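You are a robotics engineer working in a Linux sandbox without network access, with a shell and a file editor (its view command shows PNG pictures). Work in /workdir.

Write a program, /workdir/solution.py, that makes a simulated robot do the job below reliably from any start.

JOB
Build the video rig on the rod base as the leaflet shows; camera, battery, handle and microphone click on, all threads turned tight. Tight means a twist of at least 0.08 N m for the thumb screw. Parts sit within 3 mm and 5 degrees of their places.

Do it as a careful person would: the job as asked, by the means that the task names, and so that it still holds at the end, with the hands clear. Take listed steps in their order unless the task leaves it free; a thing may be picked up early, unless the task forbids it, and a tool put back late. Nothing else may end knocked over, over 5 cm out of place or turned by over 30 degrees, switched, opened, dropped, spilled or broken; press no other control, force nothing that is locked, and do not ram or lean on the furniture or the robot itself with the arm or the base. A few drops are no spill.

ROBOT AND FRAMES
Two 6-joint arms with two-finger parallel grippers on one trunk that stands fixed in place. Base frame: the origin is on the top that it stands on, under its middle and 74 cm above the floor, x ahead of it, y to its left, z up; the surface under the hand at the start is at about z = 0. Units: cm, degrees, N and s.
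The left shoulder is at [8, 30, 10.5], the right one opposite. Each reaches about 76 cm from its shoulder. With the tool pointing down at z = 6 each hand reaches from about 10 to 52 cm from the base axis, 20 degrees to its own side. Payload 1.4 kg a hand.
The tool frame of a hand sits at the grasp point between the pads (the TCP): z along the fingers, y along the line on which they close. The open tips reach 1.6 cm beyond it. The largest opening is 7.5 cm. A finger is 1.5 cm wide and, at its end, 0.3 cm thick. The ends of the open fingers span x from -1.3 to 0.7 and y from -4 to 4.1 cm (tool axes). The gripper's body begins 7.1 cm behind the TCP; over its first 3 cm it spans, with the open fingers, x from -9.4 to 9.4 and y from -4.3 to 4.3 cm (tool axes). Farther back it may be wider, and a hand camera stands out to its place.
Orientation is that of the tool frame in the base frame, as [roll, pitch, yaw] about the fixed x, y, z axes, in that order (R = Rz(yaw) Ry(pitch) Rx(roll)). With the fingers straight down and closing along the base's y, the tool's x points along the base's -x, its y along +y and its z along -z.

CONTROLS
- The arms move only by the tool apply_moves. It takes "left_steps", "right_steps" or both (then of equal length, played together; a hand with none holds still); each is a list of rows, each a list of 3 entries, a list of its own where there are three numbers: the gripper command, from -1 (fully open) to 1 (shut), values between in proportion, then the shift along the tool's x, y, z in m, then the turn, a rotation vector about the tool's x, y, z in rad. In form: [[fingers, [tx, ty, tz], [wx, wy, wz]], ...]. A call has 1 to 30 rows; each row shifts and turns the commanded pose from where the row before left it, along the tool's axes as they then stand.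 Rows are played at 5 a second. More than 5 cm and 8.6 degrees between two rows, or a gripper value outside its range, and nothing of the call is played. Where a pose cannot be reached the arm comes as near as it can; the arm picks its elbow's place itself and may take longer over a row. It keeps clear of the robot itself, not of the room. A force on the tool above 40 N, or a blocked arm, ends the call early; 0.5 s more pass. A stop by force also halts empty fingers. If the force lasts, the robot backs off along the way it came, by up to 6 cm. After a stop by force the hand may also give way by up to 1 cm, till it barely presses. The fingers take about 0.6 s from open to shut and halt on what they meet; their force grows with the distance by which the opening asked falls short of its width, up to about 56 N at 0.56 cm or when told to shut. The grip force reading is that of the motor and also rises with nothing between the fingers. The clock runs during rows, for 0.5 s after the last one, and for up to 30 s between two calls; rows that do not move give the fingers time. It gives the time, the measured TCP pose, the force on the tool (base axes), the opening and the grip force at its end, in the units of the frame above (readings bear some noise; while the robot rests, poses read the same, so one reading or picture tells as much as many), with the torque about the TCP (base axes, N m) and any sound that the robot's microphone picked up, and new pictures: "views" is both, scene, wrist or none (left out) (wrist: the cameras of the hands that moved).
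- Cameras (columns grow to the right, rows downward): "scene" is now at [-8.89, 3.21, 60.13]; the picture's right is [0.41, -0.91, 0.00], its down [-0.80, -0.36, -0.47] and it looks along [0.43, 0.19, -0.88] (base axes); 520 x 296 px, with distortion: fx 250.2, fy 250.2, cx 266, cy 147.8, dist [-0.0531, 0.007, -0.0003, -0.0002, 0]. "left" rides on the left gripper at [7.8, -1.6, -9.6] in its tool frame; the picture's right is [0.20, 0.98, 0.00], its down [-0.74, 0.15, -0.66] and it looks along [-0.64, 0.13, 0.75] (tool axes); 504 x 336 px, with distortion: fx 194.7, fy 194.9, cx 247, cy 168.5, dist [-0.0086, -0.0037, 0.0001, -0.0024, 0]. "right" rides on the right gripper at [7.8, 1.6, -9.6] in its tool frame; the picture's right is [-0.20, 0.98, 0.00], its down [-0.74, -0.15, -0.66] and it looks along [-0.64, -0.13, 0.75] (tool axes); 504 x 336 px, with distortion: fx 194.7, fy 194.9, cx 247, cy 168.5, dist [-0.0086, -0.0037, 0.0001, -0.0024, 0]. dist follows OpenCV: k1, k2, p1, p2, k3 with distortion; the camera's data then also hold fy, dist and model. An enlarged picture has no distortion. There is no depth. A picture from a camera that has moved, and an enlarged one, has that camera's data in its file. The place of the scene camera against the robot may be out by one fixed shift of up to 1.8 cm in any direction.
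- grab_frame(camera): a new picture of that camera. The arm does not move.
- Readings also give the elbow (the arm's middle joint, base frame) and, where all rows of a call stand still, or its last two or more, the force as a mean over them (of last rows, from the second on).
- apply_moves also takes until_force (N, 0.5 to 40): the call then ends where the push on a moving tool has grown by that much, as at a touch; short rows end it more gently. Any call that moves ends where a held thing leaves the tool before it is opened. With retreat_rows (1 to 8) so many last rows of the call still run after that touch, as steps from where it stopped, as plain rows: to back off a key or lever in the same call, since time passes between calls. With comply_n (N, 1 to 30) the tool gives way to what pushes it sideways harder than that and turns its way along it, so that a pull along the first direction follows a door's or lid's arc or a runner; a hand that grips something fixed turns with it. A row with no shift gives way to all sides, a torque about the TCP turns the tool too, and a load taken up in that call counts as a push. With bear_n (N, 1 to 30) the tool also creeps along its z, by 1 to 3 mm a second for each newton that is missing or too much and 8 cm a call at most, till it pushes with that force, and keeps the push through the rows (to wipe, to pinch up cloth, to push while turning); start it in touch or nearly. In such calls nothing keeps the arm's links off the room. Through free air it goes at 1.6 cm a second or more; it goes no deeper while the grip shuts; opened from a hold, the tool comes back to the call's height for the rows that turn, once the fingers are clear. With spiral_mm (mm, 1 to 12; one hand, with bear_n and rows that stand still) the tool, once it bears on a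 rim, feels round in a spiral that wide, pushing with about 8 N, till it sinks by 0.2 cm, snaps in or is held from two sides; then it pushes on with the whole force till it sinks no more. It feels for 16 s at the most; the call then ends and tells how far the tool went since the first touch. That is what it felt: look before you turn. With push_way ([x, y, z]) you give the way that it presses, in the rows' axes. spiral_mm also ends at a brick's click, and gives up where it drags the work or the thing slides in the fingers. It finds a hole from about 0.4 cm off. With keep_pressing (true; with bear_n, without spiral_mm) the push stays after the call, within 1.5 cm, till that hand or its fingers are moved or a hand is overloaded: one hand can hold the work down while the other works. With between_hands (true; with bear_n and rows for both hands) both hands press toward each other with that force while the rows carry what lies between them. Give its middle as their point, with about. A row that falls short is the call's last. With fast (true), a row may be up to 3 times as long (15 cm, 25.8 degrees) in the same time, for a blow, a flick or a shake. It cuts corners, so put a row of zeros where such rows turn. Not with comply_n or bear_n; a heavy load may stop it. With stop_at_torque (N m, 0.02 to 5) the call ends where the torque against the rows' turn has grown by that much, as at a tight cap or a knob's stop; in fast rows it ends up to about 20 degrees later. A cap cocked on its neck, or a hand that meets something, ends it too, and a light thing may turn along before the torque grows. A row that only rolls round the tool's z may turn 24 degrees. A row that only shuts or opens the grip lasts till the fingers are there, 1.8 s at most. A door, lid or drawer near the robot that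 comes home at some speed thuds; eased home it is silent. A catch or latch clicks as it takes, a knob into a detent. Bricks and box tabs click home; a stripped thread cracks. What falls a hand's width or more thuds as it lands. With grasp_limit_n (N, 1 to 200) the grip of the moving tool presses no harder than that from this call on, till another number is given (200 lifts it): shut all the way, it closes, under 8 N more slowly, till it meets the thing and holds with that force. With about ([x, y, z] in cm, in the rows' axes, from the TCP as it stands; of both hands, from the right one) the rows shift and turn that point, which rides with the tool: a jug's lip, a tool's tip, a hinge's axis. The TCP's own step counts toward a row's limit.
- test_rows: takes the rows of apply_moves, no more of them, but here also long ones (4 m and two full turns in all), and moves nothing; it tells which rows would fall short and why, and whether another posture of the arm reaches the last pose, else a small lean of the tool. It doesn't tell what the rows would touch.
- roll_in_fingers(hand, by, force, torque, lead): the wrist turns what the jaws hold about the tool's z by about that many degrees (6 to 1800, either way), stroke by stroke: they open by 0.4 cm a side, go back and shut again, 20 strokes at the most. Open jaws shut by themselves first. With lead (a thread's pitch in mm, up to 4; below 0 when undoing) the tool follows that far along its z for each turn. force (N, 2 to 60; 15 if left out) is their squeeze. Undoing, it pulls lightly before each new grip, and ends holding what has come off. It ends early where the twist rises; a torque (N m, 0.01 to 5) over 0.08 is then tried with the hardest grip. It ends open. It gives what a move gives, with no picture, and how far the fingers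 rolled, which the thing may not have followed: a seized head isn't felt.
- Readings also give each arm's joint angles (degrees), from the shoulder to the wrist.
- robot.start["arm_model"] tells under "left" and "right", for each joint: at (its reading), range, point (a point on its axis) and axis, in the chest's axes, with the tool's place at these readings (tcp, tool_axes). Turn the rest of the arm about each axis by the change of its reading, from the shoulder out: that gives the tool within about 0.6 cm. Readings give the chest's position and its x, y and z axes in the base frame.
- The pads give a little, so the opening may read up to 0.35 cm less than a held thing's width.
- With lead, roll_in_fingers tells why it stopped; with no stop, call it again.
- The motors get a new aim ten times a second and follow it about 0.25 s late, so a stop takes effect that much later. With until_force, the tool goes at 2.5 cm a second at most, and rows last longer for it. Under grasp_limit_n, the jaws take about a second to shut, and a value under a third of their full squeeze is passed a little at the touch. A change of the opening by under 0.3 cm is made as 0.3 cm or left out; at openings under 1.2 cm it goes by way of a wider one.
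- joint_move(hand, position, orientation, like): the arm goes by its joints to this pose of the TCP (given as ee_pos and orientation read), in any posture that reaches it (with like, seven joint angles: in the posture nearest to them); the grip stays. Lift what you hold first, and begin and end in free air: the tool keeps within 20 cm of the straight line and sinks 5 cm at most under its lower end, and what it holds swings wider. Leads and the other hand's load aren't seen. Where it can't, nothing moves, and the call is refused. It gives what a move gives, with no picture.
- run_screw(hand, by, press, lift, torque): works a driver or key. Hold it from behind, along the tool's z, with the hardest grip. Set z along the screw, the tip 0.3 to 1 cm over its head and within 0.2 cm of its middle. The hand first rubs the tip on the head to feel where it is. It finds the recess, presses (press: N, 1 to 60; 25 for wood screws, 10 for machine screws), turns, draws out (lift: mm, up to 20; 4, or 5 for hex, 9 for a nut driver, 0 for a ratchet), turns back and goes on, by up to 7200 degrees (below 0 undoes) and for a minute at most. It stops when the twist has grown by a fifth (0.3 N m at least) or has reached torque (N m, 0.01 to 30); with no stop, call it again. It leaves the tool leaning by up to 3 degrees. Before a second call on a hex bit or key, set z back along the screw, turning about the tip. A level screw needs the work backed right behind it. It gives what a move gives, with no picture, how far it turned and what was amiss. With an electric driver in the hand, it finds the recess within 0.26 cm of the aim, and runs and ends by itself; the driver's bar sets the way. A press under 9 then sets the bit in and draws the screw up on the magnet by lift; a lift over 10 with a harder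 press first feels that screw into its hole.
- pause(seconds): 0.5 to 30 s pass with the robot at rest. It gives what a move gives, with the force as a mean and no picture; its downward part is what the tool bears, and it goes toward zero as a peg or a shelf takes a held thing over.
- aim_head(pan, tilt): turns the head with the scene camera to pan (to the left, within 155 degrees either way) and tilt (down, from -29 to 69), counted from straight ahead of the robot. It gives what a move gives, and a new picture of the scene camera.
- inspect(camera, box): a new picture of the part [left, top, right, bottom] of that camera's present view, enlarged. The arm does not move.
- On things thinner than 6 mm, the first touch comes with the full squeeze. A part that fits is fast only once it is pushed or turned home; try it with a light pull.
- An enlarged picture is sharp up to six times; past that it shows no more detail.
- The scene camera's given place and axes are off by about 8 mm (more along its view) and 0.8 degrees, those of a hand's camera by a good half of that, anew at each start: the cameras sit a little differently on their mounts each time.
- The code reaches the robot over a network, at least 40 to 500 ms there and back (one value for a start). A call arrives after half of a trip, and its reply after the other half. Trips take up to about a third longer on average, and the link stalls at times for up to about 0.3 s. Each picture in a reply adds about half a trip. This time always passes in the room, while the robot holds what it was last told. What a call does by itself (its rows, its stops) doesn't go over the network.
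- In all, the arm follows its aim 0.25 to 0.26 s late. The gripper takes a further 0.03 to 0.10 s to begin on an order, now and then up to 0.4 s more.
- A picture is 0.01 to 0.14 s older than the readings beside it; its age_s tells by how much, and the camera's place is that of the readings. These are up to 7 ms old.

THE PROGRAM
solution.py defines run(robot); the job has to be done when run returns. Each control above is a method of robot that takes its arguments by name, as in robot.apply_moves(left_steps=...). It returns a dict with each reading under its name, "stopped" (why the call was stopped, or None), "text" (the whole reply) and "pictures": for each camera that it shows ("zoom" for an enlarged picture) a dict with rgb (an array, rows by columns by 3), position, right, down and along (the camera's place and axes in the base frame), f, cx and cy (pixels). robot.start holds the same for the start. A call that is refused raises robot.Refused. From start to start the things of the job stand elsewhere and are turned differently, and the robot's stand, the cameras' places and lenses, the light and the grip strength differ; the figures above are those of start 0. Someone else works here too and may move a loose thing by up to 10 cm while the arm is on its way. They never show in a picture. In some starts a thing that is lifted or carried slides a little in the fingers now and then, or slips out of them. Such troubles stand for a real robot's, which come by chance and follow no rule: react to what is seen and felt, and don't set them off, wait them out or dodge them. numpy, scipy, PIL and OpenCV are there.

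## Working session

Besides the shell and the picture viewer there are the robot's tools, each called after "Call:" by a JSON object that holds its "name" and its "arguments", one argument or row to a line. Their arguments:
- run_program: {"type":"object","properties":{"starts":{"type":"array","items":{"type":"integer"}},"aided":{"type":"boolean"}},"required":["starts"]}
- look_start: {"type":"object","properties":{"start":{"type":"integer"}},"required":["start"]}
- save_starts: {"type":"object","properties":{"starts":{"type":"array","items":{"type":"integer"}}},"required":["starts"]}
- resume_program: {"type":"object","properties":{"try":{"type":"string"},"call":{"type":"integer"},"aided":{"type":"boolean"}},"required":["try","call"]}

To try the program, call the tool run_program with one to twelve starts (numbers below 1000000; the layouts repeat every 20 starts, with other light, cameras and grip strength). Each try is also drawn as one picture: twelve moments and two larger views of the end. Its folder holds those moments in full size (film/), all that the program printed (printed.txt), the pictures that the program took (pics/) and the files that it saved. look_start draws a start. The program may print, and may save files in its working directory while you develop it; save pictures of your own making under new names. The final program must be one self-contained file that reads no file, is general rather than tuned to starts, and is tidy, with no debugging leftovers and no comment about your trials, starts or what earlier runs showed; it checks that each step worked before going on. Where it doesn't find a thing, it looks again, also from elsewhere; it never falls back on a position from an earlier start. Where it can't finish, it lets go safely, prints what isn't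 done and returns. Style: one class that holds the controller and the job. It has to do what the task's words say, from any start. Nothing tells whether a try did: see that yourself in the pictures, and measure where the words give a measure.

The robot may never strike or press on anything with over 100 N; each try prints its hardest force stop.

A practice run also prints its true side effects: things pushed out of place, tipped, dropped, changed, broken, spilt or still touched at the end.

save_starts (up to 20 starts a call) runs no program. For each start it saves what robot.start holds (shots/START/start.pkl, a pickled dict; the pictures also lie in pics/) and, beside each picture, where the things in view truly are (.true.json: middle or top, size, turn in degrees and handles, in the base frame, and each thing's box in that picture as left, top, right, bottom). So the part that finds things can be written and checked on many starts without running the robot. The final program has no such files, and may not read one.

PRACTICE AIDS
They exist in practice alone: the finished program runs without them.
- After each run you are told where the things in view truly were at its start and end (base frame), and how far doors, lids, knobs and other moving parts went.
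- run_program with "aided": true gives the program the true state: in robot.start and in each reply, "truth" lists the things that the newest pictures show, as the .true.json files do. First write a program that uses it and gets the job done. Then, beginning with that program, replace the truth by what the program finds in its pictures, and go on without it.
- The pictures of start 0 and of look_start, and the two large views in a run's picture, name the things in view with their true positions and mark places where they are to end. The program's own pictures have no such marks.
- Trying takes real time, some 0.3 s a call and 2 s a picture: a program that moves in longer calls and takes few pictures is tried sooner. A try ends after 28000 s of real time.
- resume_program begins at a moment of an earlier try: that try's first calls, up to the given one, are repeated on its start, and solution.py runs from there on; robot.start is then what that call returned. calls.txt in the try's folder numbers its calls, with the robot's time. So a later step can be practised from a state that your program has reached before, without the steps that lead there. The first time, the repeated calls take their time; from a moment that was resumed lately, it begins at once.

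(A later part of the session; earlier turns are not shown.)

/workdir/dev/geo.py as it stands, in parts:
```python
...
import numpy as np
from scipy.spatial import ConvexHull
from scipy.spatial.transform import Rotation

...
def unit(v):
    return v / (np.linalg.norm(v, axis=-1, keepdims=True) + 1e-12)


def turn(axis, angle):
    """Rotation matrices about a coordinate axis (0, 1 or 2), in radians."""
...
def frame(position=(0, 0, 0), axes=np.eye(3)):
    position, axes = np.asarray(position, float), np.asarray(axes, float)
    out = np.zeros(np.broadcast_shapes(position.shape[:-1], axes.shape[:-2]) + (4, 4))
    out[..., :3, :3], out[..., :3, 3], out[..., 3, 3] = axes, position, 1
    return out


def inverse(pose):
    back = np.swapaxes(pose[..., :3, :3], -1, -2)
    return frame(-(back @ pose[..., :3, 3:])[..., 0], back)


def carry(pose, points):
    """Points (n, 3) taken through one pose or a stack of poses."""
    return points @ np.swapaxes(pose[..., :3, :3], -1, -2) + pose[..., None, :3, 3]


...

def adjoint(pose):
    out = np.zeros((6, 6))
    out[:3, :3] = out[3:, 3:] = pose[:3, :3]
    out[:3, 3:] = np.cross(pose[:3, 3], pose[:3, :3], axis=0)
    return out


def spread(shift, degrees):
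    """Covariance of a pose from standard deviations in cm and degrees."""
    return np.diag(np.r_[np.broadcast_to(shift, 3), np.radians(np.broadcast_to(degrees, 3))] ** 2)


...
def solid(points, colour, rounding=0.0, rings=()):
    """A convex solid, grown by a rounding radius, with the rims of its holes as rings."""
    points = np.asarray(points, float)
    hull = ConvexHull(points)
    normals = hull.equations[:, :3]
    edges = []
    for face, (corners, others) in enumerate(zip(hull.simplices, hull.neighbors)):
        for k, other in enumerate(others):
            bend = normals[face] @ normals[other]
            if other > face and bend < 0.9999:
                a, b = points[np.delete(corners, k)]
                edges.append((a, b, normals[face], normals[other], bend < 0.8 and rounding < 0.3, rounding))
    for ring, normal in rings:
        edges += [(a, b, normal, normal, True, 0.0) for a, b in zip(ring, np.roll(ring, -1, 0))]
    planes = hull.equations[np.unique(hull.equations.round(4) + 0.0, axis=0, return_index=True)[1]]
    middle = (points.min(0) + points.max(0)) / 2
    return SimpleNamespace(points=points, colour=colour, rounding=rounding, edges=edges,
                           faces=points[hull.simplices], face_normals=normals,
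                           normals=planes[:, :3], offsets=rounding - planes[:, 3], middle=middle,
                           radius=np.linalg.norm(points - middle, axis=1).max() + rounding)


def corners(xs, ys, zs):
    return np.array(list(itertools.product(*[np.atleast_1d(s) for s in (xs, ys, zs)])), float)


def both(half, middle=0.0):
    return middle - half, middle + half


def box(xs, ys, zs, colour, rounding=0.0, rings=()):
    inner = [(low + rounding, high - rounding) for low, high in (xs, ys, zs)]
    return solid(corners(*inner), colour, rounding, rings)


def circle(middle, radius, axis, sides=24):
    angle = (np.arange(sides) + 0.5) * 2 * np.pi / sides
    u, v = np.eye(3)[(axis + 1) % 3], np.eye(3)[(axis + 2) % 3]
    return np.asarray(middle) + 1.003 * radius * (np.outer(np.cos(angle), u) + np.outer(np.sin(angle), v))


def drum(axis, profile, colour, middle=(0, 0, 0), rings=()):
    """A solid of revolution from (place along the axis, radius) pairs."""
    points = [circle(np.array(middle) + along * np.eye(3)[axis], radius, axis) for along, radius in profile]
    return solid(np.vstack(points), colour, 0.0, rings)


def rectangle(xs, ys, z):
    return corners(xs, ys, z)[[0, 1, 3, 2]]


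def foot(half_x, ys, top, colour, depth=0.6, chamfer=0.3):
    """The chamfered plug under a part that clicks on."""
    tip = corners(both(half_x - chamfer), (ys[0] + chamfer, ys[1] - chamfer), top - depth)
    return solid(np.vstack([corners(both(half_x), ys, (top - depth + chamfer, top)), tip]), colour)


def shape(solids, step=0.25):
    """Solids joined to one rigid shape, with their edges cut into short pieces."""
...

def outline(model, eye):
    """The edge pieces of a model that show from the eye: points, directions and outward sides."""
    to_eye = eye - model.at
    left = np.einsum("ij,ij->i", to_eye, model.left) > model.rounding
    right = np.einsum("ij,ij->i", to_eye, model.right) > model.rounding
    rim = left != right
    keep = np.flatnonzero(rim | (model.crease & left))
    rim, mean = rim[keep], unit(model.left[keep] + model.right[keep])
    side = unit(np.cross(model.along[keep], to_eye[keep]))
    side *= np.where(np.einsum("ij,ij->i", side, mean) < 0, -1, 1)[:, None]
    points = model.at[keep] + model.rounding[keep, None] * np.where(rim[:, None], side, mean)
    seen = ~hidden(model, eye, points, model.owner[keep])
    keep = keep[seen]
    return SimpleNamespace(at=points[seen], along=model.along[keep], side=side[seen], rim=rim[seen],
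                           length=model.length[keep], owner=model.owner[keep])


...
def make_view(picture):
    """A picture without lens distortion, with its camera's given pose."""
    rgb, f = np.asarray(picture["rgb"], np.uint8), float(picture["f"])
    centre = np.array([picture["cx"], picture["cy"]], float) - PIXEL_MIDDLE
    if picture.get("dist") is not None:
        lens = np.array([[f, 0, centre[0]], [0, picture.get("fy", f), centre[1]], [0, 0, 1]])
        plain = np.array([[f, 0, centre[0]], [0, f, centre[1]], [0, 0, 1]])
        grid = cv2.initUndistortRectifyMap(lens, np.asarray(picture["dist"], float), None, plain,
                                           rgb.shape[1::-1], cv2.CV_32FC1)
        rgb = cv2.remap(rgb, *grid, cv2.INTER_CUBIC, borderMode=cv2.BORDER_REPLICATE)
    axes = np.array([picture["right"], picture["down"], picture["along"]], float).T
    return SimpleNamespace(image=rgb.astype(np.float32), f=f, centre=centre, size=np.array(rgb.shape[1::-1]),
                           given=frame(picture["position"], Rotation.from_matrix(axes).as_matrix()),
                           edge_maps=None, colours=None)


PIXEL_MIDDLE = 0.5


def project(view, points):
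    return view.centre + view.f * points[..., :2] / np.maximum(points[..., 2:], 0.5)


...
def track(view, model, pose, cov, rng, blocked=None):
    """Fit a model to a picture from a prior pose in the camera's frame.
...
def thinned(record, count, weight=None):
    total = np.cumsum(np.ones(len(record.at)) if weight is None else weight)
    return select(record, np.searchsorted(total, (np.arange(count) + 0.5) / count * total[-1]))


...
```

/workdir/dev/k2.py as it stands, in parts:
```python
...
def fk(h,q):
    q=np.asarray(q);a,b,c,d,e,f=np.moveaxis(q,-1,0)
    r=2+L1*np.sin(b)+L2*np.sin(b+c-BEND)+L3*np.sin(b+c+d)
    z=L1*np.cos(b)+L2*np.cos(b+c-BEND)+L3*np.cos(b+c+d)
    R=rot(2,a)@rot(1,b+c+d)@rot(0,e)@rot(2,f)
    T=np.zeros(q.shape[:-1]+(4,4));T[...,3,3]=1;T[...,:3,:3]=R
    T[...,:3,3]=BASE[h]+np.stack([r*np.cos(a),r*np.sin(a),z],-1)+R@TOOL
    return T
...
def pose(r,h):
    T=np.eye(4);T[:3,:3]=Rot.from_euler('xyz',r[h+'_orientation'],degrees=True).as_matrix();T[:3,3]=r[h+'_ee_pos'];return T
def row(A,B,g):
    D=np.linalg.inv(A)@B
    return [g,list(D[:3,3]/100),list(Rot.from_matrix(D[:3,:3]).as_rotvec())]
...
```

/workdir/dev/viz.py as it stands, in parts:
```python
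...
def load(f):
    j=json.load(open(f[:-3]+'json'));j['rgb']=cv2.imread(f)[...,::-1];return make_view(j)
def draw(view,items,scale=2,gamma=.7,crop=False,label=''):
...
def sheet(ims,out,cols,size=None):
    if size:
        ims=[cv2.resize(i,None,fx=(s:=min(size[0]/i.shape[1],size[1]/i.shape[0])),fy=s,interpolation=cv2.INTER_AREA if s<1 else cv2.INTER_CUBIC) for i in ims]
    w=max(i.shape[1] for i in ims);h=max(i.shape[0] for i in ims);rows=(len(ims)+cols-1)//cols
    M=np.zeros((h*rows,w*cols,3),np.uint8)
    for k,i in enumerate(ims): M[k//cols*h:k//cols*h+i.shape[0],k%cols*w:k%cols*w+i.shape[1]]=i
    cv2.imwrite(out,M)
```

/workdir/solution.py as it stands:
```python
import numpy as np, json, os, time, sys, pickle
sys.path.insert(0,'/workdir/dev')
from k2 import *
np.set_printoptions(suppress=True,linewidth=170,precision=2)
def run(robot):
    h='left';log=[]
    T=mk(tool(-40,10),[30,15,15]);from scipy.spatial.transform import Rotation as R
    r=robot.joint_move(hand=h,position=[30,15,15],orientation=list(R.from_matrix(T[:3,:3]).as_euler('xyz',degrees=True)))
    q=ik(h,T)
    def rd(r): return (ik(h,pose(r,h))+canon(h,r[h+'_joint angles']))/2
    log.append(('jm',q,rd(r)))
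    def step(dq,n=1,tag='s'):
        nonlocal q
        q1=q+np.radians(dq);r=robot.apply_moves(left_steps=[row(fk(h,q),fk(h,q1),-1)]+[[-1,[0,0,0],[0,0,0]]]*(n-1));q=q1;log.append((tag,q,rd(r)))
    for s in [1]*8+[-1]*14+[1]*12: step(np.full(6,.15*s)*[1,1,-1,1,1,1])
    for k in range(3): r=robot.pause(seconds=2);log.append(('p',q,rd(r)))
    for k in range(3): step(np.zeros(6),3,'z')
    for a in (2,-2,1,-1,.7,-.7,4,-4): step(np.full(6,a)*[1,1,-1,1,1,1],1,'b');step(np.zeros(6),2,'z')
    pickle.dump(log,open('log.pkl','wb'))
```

```bash
mkdir -p /workdir/src; cd /workdir/src; python3 - <<'E'
s=open('../dev/geo.py').read()
s=s.replace('''

PIXEL_MIDDLE = 0.5
''','').replace('PIXEL_MIDDLE','0.5')
s=s.replace('''                           normals=planes[:, :3], offsets=rounding - planes[:, 3], middle=middle,
''','''                           normals=planes[:, :3], offsets=rounding - planes[:, 3], middle=middle,
                           half=np.ptp(points, axis=0) / 2 + rounding,
''')
s=s.replace("from scipy.spatial import ConvexHull\n","from scipy.sparse.csgraph import dijkstra\nfrom scipy.spatial import ConvexHull\n")
s=s.replace('''def adjoint(pose):''','''def apart(a, b):
    """The distance in cm and the angle in degrees between poses."""
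    cosine = (np.sum(a[..., :3, :3] * b[..., :3, :3], (-1, -2)) - 1) / 2
    return np.linalg.norm(a[..., :3, 3] - b[..., :3, 3], axis=-1), np.degrees(np.arccos(np.clip(cosine, -1, 1)))


def adjoint(pose):''')
s=s.replace('''def outline(model, eye):''','''def gaps(model, points, radii, cap):
    """The room between balls and a model, in the model's frame, up to a cap."""
    out = np.full(len(points), float(cap))
    for part in model.solids:
        room = np.linalg.norm(np.maximum(np.abs(points - part.middle) - part.half, 0), axis=1) - radii
        near = np.flatnonzero(room < cap)
        sunk = (points[near] @ part.normals.T - part.offsets).max(1)
        out[near] = np.minimum(out[near], np.where(sunk > 0, np.maximum(room[near], sunk - radii[near]),
                                                   sunk - radii[near]))
    return out


def outline(model, eye):''')
open('a_geo.py','w').write(s)
E
cat > b_arm.py <<'E'


# ---------------------------------------------------------------- the robot's build

HANDS = ("left", "right")
SIDE = {"left": 1, "right": -1}
UPPER_ARM, FOREARM, WRIST_LINK, FOREARM_BEND = 26.4, 25.23, 7.4, np.radians(13.77)
WRIST_TO_TCP = np.array([4.4, 0, 16.6])
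LOWER = np.radians([-143, -83, 24, -83, -83, -113])
UPPER = np.radians([143, 113, 168, 83, 83, 113])
FRICTION_LAG = np.radians([0.28, 0.25, 0.25, 0.22, 0.2, 0.15])
BACKLASH = np.radians([0.13, 0, 0, 0, 0, 0])
SAG_PER_NEWTON_METRE = np.radians([0, 0.06, 0.06, 0.4, 0.45, 0])
LINK_WEIGHTS = np.array([12.8, 9.8, 4.4, 3.9, 5.4])
WIDEST = 7.5

# Sections of a finger: z, then x of its back and front, then y of its inner and outer face.
FINGER = np.array([(1.6, -0.24, 0.59, 0, 0.21), (0.3, -1.46, 0.77, -0.03, 0.38), (-1.2, -2.72, 0.76, 0.04, 0.63),
                   (-4, -5, 0.81, 0.16, 1.74), (-5.5, -10, 0.8, 0.3, 2.4)])


def parked(hand):
    return np.radians([120 * SIDE[hand], 25, 65, 55, 0, 0])


def skeleton(hand, joints):
    """A point on each joint's axis, the axes, and the tool's pose, in the robot's base frame."""
    swing, shoulder, elbow, pitch, yaw, roll = np.moveaxis(joints, -1, 0)
    plane = turn(2, swing)
    points = [np.broadcast_to([6, 30 * SIDE[hand], 10.5], plane.shape[:-1])]
    points.append(points[0] + 2 * plane[..., 0])
    for length, slope in ((UPPER_ARM, shoulder), (FOREARM, shoulder + elbow - FOREARM_BEND),
                          (WRIST_LINK, shoulder + elbow + pitch)):
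        link = plane @ turn(1, slope)
        points.append(points[-1] + length * link[..., 2])
    axes = link @ turn(0, yaw) @ turn(2, roll)
    directions = [plane[..., 2]] + 3 * [plane[..., 1]] + [link[..., 0], axes[..., 2]]
    return np.stack(points + points[-1:], -2), np.stack(directions, -2), frame(points[-1] + axes @ WRIST_TO_TCP, axes)


def solve_arm(hand, tool):
    """Joint angles for tool poses in the robot's base frame."""
    axes = tool[..., :3, :3]
    wrist = tool[..., :3, 3] - axes @ WRIST_TO_TCP - [6, 30 * SIDE[hand], 10.5]
    swing = np.arctan2(wrist[..., 1], wrist[..., 0])
    rest = turn(2, -swing) @ axes
    slope = (np.arctan2(rest[..., 0, 2], rest[..., 2, 2]) + 0.5) % (2 * np.pi) - 0.5
    out = np.hypot(wrist[..., 0], wrist[..., 1]) - 2 - WRIST_LINK * np.sin(slope)
    up = wrist[..., 2] - WRIST_LINK * np.cos(slope)
    bend = np.arccos(np.clip((out ** 2 + up ** 2 - UPPER_ARM ** 2 - FOREARM ** 2) / (2 * UPPER_ARM * FOREARM), -1, 1))
    shoulder = np.arctan2(out, up) - np.arctan2(FOREARM * np.sin(bend), UPPER_ARM + FOREARM * np.cos(bend))
    elbow = bend + FOREARM_BEND
    return np.stack([swing, shoulder, elbow, slope - shoulder - elbow, -np.arcsin(np.clip(rest[..., 1, 2], -1, 1)),
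                     np.arctan2(rest[..., 1, 0], rest[..., 1, 1])], -1)


def leeway(joints):
    """Degrees left to the nearest joint limit."""
    return np.degrees(np.minimum(joints - LOWER, UPPER - joints).min(-1))


def sag(hand, joints):
    """How far the links hang below the motors' readings under their own weight."""
    points, directions, tool = skeleton(hand, joints)
    middles = np.concatenate([(points[..., 1:4, :] + points[..., 2:5, :]) / 2,
                              carry(tool, np.array([(-4.4, 0, -11.6), (-3.4, 0, -6.6)]))], -2)
    levers = middles[..., None, :, :] - points[..., None, :]
    torques = np.sum(np.cross(levers, -Z) * directions[..., None, :], -1) * np.triu(np.ones((6, 5)), -1)
    return torques @ LINK_WEIGHTS / 100 * SAG_PER_NEWTON_METRE


def fingers_shape(opening):
    """The two fingers as the hand's camera sees them: outlines only."""
    sections = [corners(row[1:3], row[3:] + opening / 2, row[0]) for row in FINGER[:4]]
    solids = [solid(np.vstack(pair) * [1, side, 1], "dark") for side in (1, -1) for pair in zip(sections, sections[1:])]
    for part in solids:
        part.edges = [edge[:4] + (False, 0.0) for edge in part.edges if edge[0][2] != edge[1][2] or edge[0][2] > 1.5]
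    return shape(solids, 0.1)


def gripper_balls():
    """Balls that fill the shut gripper: middle, radius, and the shift along y for each cm of opening."""
    balls = []
    for z in (1.47, 1.1, 0.65, 0.1, -0.6, -1.4, -2.3, -3.3, -4.5, -5.7):
        back, front, inner, outer = (np.interp(-z, -FINGER[:, 0], FINGER[:, k]) for k in range(1, 5))
        radius = (outer - inner) / 2 + 0.02
        back -= np.interp(z, (-4.5, -3.3, 1.5), (0.6, 0.8, 0.0))
        for x in np.linspace(back + radius, front - radius, int((front - back) / (0.35 + 1.3 * radius)) + 2):
            balls += [(x, side * (inner + radius), z, radius, side / 2) for side in (1, -1)]
    balls += [(x, y, -7.1, 1.6, 0) for x in (-8.2, -5.6, -3, -0.4) for y in (-3.1, 0, 3.1)]
    balls += [(-4.4, 0, z, 3.4, 0) for z in (-10.5, -13.5, -16.6)]
    return np.array(balls + [(0.5, 0, -11, 1.4, 0), (3, 0, -11, 1.4, 0), (5.5, 0, -11, 1.6, 0)])


GRIPPER = gripper_balls()


def hand_balls(hand, opening):
    """Middles and radii of the balls of a hand with its camera, in the tool's frame."""
    middles = GRIPPER[:, :3] + np.multiply.outer(opening, GRIPPER[:, 4])[..., None] * Y
    lens = np.broadcast_to([8.3, -1.7 * SIDE[hand], -10.3], middles.shape[:-2] + (1, 3))
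    return np.concatenate([middles, lens], -2), np.r_[GRIPPER[:, 3], 2.1]


def arm_balls(hand, joints):
    """Middles and radii of the balls of an arm, from the shoulder out, and the tool's pose."""
    points, directions, tool = skeleton(hand, joints)
    links = [points[..., k, None, :] + np.outer(shares, np.ones(3)) * np.diff(points, axis=-2)[..., k, None, :]
             for k, shares in ((1, np.arange(7) / 7), (2, np.arange(7) / 7), (3, (0, 0.5)))]
    motor = points[..., 4:5, :] - np.array([[4.5], [7.3]]) * directions[..., 4:5, :]
    radii = np.r_[5.5, [4.3] * 6, 5.2, 4.5, [3.4] * 5, 4.2, 4.0, 3.9, 3.9]
    return np.concatenate(links + [motor], -2), radii, tool


def stand_shape():
    """The post of the head and the feet of the arms."""
    solids = [drum(2, [(0, 6), (70, 6)], "dark", (-2, 0, 0))]
    for side in (1, -1):
        solids += [box((1.5, 10.5), both(10.5, 30 * side), (0, 2.2), "dark"),
                   drum(2, [(0, 5.5), (10, 5.5)], "dark", (6, 30 * side, 0))]
    return shape(solids, 5)
E
cat > c_parts.py <<'E'


# ---------------------------------------------------------------- the rig

# The world's frame lies on the table under the middle of the rod base, with y toward the rig's front.
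# Each part is modelled the way it stands on the finished rig.
BOARD = ((-10, 20.85), (-35.42, 48.42), (0, 0.8))
SCREW_BLOCKS = [(13, 1, 2.13), (13, 6.5, 2.13)]
MICROPHONE_BLOCK = (16, -10.5, 1.5)
SLIDE_RACK = {"green filter": (13, 15.2, 1.1), "orange filter": (13, 20.8, 1.1)}


def floor_height(spots):
    (near, far), (right, left), (_, top) = BOARD
    return top * ((np.abs(spots[..., 0] - (near + far) / 2) < (far - near) / 2 + 0.5)
                  & (np.abs(spots[..., 1] - (left + right) / 2) < (left - right) / 2 + 0.5))


def window(xs, y, zs):
    return corners(xs, y, zs)[[0, 1, 3, 2]]


def bench_shape():
    """The rod base and the work board with its holders."""
    rings = []
    for half, ys in ((1.75, (-1.25, 5.25)), (1.85, (-7.65, -4.55))):
        rings.append((rectangle(both(half), ys, 4.8), Z))
        sunk = rectangle(both(half), ys, 4.25)
        for a, b in zip(sunk, np.roll(sunk, -1, 0)):
            inset = 0.5 * unit(b - a)
            rings.append((np.array([a + inset, b - inset]), unit(sunk.mean(0) - (a + b) / 2)))
    for x in (-3, 3):
        rings += [(circle((x, 7.4, 4.8), 0.26, 2, 12), Z), (circle((x, 9, 3), 0.78, 1), Y)]
    x, y, top = MICROPHONE_BLOCK
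    solids = [box(both(4.6), both(9), (0.8, 4.8), "dark", 0, rings), box(*BOARD, "board"),
              box(both(5.8), (-8.5, 8), (0.8, 1.15), "dark", 0.15), box((8.8, 17.2), (13, 23), (0.8, 2.93), "dark", 0.1),
              box(both(1.6, x), both(2, y), (0.8, top), "dark", 0.08, [(rectangle(both(0.85, x), both(0.9, y), top), Z)])]
    solids += [box(both(1.2, x), both(1.2, y), (0.8, top), "dark", 0.08, [(circle((x, y, top), 0.34, 2, 12), Z)])
               for x, y, top in SCREW_BLOCKS]
    return shape(solids + [box((2.77, 10), both(0.39, y), (0.8, 1.9), "dark", 0.15) for y in (33, 43)])


def keep_out_shape():
    """The room around the leaflet and the leads."""
    leaflet = np.vstack([corners((25.5, 50), (-20, 34), (0, 1)), corners((40, 50), (-20, 34), 28)])
    return shape([solid(leaflet, "white"), box((-8, 30), (-50, -38.5), (0, 1.2), "white"),
                  box((-8, 30), (52.5, 61), (0, 1.2), "white")], 5)


def pinches(middle, closing, width, cost=0.0, depths=(0.9, 0.1)):
    """Grasps across a width from all round: the tool's poses in the part's frame, widths and costs."""
    first = unit(np.cross(closing, Y if abs(closing[1]) < 0.9 else X))
    out = []
    for angle, flip, depth in itertools.product(np.radians(np.arange(0, 360, 7.5)), (1, -1), depths):
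        ahead = np.cos(angle) * first + np.sin(angle) * np.cross(closing, first)
        axes = np.c_[np.cross(flip * closing, ahead), flip * closing, ahead]
        out.append((frame(np.array(middle) - depth * ahead, axes), width, cost + 0.5 * depth))
    return out


def round_pinches(middle, width, cost=0.0):
    """Grasps across a barrel that lies along y, coming at it from the side."""
    every = [grasp for angle in np.radians(np.arange(0, 180, 15))
             for grasp in pinches(middle, turn(1, angle) @ X, width, cost, (0.9,))]
    return [grasp for grasp in every if np.isclose(abs(grasp[0][1, 2]), np.sin(np.radians([0, 15, 30, 45]))).any()]


def kind_of_part(solids, key, rests, falls, grasps, spin=(2, 1)):
    """A kind of part: its shape, the solid to look for, the ways it lies, its grasps and its symmetry."""
    model = shape(solids)
    poses, widths, costs = (np.array(column) for column in zip(*grasps))
    middles, radii = hand_balls("left", widths + 0.3)
    free = np.ones(len(poses), bool)
    for back in (0, 1, 2.5):
        points = carry(poses[free] @ frame((0, 0, -back)), middles[free])
        room = gaps(model, points.reshape(-1, 3), np.tile(radii, len(points)), 0.1)
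        free[free] = room.reshape(len(points), -1).min(1) > 0
    axis, count = spin
    return SimpleNamespace(model=model, key=key, rests=rests, falls=falls, grasps=poses[free], widths=widths[free],
                           costs=costs[free], spins=frame(axes=turn(axis, np.arange(count) * 2 * np.pi / count)),
                           hull=np.vstack([thinned(model.skin, 50).at, model.points[ConvexHull(model.points).vertices][::2]]))


def rod_kind():
    solids = [drum(1, [(-7, 0.63), (-6.88, 0.75), (6.88, 0.75), (7, 0.63)], "steel")]
    grasps = [grasp for y, cost in ((0, 0.3), (1.5, 0), (-1.5, 0), (3, 0.5), (-3, 0.5))
              for grasp in pinches((0, y, 0), X, 1.5, cost, (1.0,))]
    return kind_of_part(solids, 0, [-Z], [], grasps, (2, 2))


def screw_kind():
    solids = [drum(2, [(0.23, 0.9), (0.29, 0.96), (1.34, 0.96), (1.4, 0.9)], "red"),
              drum(2, [(-0.34, 0.48), (0.23, 0.48)], "red"), drum(2, [(-1.3, 0.23), (-0.34, 0.23)], "steel")]
    return kind_of_part(solids, 0, [X], [unit(X - 0.42 * Z), Z], pinches((0, 0, 0.85), Y, 1.9, 0, (1.0,)), (2, 24))


def support_kind():
    rings = [(circle((x, 0.9 * y, 1.3), 0.79, 1), y * Y) for x in (-3, 3) for y in (-1, 1)]
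    solids = [box(both(4.3), both(0.9), (0, 2.6), "red", 0.12, rings), box(both(1.38), both(0.59), (2.4, 4), "black", 0.15)]
    grasps = pinches((0, 0, 1.7), Y, 1.8, 0, (0.7,)) + pinches((0, 0, 3.3), X, 2.76, 2, (1.0,))
    return kind_of_part(solids, 0, [-Z], [Y, X], grasps, (2, 2))


def hood_kind():
    bores = [(circle((x, 0, 1.3), 0.8, 1), -Y) for x in (-3, 3)]
    slots = [(rectangle(both(3.62), both(0.39, y), 9.85), Z) for y in (0.87, 2.67)]
    flare = np.vstack([corners(both(4.08), 3.53, (2.63, 9.7)), corners(both(5.34), 6.34, (2.24, 10.41))])
    solids = [box(both(4.3), (0, 4.2), (0, 2.6), "dark", 0.05, bores),
              box(both(4.08), (0, 3.53), (2.6, 9.85), "black", 0, slots + [(window(both(2.85), 0, (3.6, 9.07)), -Y)]),
              solid(flare, "black")]
    grasps = [grasp for grasp in pinches((0, 3.17, 9.9), Y, 6.34, 0, (0.1,)) if grasp[0][2, 2] < -0.6]
    return kind_of_part(solids, 1, [-Z], [-Y, Y, X, -X], grasps)


def filter_kind(colour):
    rings = [(window(both(2.93), 0.3 * y, (0.55, 6.45)), y * Y) for y in (-1, 1)]
    solids = [box(both(3.5), both(0.3), (0, 7), colour, 0.05, rings), box(both(1.5), both(0.3), (6.8, 9.4), colour, 0.05)]
    grasps = pinches((0, 0, 8.5), Y, 0.6, 0, (0.6,)) + pinches((0, 0, 8.5), X, 3, 1, (0.6,))
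    return kind_of_part(solids, 1, [-Z], [Y], [grasp for grasp in grasps if grasp[0][2, 2] < 0.1], (2, 2))


def camera_kind():
    vents = [(window(2.8, both(0.115, y), (4.8, 6)), X) for y in np.arange(-2.935, -0.9, 0.5)]
    solids = [box(both(2.8), both(3.6), (0, 6.6), "white", 0.5, vents)]
    solids += [drum(1, [(a, 2.4), (b, 2.4)], colour, (0, 0, 3.35))
               for a, b, colour in ((3.6, 9.98, "black"), (9.98, 10.57, "orange"), (10.57, 11.3, "black"))]
    solids += [foot(1.72, (-2.02, 4.4), 0, "dark"), box(both(2.08), (-3.61, -3.5), (2, 5.77), "dark"),
               box(both(1.58), both(2.2), (6.6, 7.18), "dark", 0.08, [(rectangle(both(0.96), both(1.68), 7.18), Z)])]
    grasps = round_pinches((0, 4.9, 3.35), 4.8, 1.5) + round_pinches((0, 6, 3.35), 4.8, 2.2)
    return kind_of_part(solids, 1, [-X, -Z], [X], grasps + pinches((0, 2.2, 4.2), X, 5.6, 0, (0.1,)))


def battery_kind():
    solids = [box(both(2.6), both(2), (0, 7), "blue", 0.4), foot(1.8, both(1.52), 0, "dark", 0.6, 0.25)]
    grasps = [grasp for z, cost in ((3.5, 0), (5.3, 0.3)) for closing, width in ((X, 5.2), (Y, 4))
              for grasp in pinches((0, 0, z), closing, width, cost)]
    return kind_of_part(solids, 0, [X, Y, -Z], [Z], grasps, (2, 2))


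def handle_kind():
    solids = [box(both(1.19), both(4.8), (2.8, 4.8), "brown", 0.6), box(both(1.3), both(2), (0, 0.41), "dark", 0.08),
              box(both(0.76), both(0.91), (0.3, 2.9), "dark", 0.15), foot(0.9, both(1.6), 0, "dark", 0.6, 0.25),
              box(both(1.18), both(1.28), (4.75, 5.4), "dark", 0.08, [(rectangle(both(0.85), both(0.87), 5.4), Z)])]
    grasps = pinches((0, 0, 3.8), X, 2.38)
    for y in (-3, 3):
        grasps += pinches((0, y, 3.8), Z, 2, 1.5, (0.9, 0.4)) + pinches((0, y, 3.8), X, 2.38, 1, (0.6,))
    return kind_of_part(solids, 0, [X, -Z], [Z], grasps, (2, 2))


def microphone_kind():
    axis = (0, 0, 2.47)
    solids = [drum(1, [(-5.26, 0.98), (0.09, 0.98)], "black", axis),
              drum(1, [(0.09, 0.98), (0.43, 1.35), (3.47, 1.35), (3.97, 0.84)], "foam", axis),
              box(both(0.6), both(1.1), (0.39, 1.48), "red", 0.15), box(both(1.02), both(1.11), (0, 0.36), "dark", 0.08),
              foot(0.81, both(0.87), 0, "dark", 0.6, 0.23)]
    grasps = round_pinches((0, -1.2, 2.47), 1.96) + round_pinches((0, -2.6, 2.47), 1.96, 0.6)
    return kind_of_part(solids, 1, [X, -X], [-Z, Z], grasps)


# The leaflet's steps in order: the part's kind, what carries it, its place on that, and the way it comes in from.
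STEPS = {
    "far rod": ("rod", "bench", (3, 10.5, 3), 5.5 * Y),
    "near rod": ("rod", "bench", (-3, 10.5, 3), 5.5 * Y),
    "far thumb screw": ("screw", "bench", (3, 7.4, 5.14), 1.0 * Z),
    "near thumb screw": ("screw", "bench", (-3, 7.4, 5.14), 1.0 * Z),
    "lens support": ("support", "bench", (0, 11.4, 1.7), 7.0 * Y),
    "camera": ("camera", "bench", (0, 0.8, 4.8), 0.6 * Z),
    "hood": ("hood", "bench", (0, 13.7, 1.7), 3.8 * Y),
    "green filter": ("green", "hood", (0, 0.87, 2.85), 7.0 * Z),
    "orange filter": ("orange", "hood", (0, 2.67, 2.85), 7.0 * Z),
    "battery": ("battery", "bench", (0, -6.1, 4.8), 0.6 * Z),
    "handle": ("handle", "camera", (0, 0, 7.18), 0.6 * Z),
    "microphone": ("microphone", "handle", (0, 0, 5.4), 0.6 * Z),
}


def kinds_of_parts():
    return {"rod": rod_kind(), "screw": screw_kind(), "support": support_kind(), "camera": camera_kind(),
            "hood": hood_kind(), "green": filter_kind("green"), "orange": filter_kind("orange"),
            "battery": battery_kind(), "handle": handle_kind(), "microphone": microphone_kind()}
E
cat > /workdir/dev/build.py <<'E'
import sys,glob
s=''.join(open(f).read() for f in sorted(glob.glob('/workdir/src/[a-z]_*.py')))
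open('/workdir/dev/core.py','w').write(s)
if sys.argv[1:]==['final']: open('/workdir/solution.py','w').write(s)
elif sys.argv[1:]: open('/workdir/solution.py','w').write(s+'\n\n'+open('/workdir/dev/hooks.py').read()+'\n'+open('/workdir/dev/'+sys.argv[1]).read())
E
cd ../dev; python3 build.py; cat > t13.py <<'E'
from core import *
import time,k2,pickle
t=time.time();K=kinds_of_parts();print(time.time()-t,{k:len(v.grasps) for k,v in K.items()},len(GRIPPER))
q=np.radians([[20,30,80,50,20,-40.],[-30,10,100,40,-20,70]])
print(np.abs(skeleton('left',q)[2]-k2.fk('left',q)).max(),np.abs(solve_arm('left',k2.fk('left',q))-q).max(),np.degrees(sag('left',q)).round(2))
# overlay balls + keep-outs on scene pictures
B=bench_shape();KO=keep_out_shape();ST=stand_shape();rng=np.random.default_rng(0);ims=[]
import viz
for s in (3,11):
    S=pickle.load(open(f'/workdir/shots/{s}/start.pkl','rb'));v=make_view(S['pictures']['scene']);cam=inverse(v.given)
    o=[t for t in __import__('json').load(open(f'/workdir/shots/{s}/pics/000_scene.true.json')) if 'filter' in t['name']] if 0 else None
    b=frame([30,-8,0]);r=track(v,B,cam@b,spread(1.2,1),rng);cam=r.pose@inverse(b)
    im=viz.draw(v,[(KO,r.pose),(ST,cam)],3)
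    for h in HANDS:
        T=k2.pose(S,h);q=solve_arm(h,T);m,rad,tool=arm_balls(h,q);m2,r2=hand_balls(h,7.5)
        P=carry(cam,np.vstack([m,carry(tool,m2)]));R=np.r_[rad,r2]
        for p,k in zip(P,R): cv2.circle(im,tuple(np.int32((project(v,p)+.5)*3)),int(3*v.f*k/p[2]),(0,0,255),1,cv2.LINE_AA)
    ims.append(im)
D=pickle.load(open('/workdir/runs/019_start4/log.pkl','rb'));v=make_view(D['full']);b=frame(D['b']);r=track(v,B,inverse(v.given)@b,spread(1.2,1),rng)
im=viz.draw(v,[(shape(KO.solids,.5),r.pose),(shape(ST.solids,.5),r.pose@inverse(b))],3)
viz.sheet([ims[0],im],'/tmp/m.png',1)
E
python3 t13.py
```

```text
1.2927582263946533 {'rod': 400, 'screw': 96, 'support': 114, 'camera': 334, 'hood': 30, 'green': 98, 'orange': 98, 'battery': 738, 'handle': 554, 'microphone': 296} 132
7.105427357601002e-15 4.440892098500626e-16 [[ 0.    0.55  0.31  0.19 -0.12  0.  ]
 [ 0.    0.41  0.32  0.3   0.12 -0.  ]]
```

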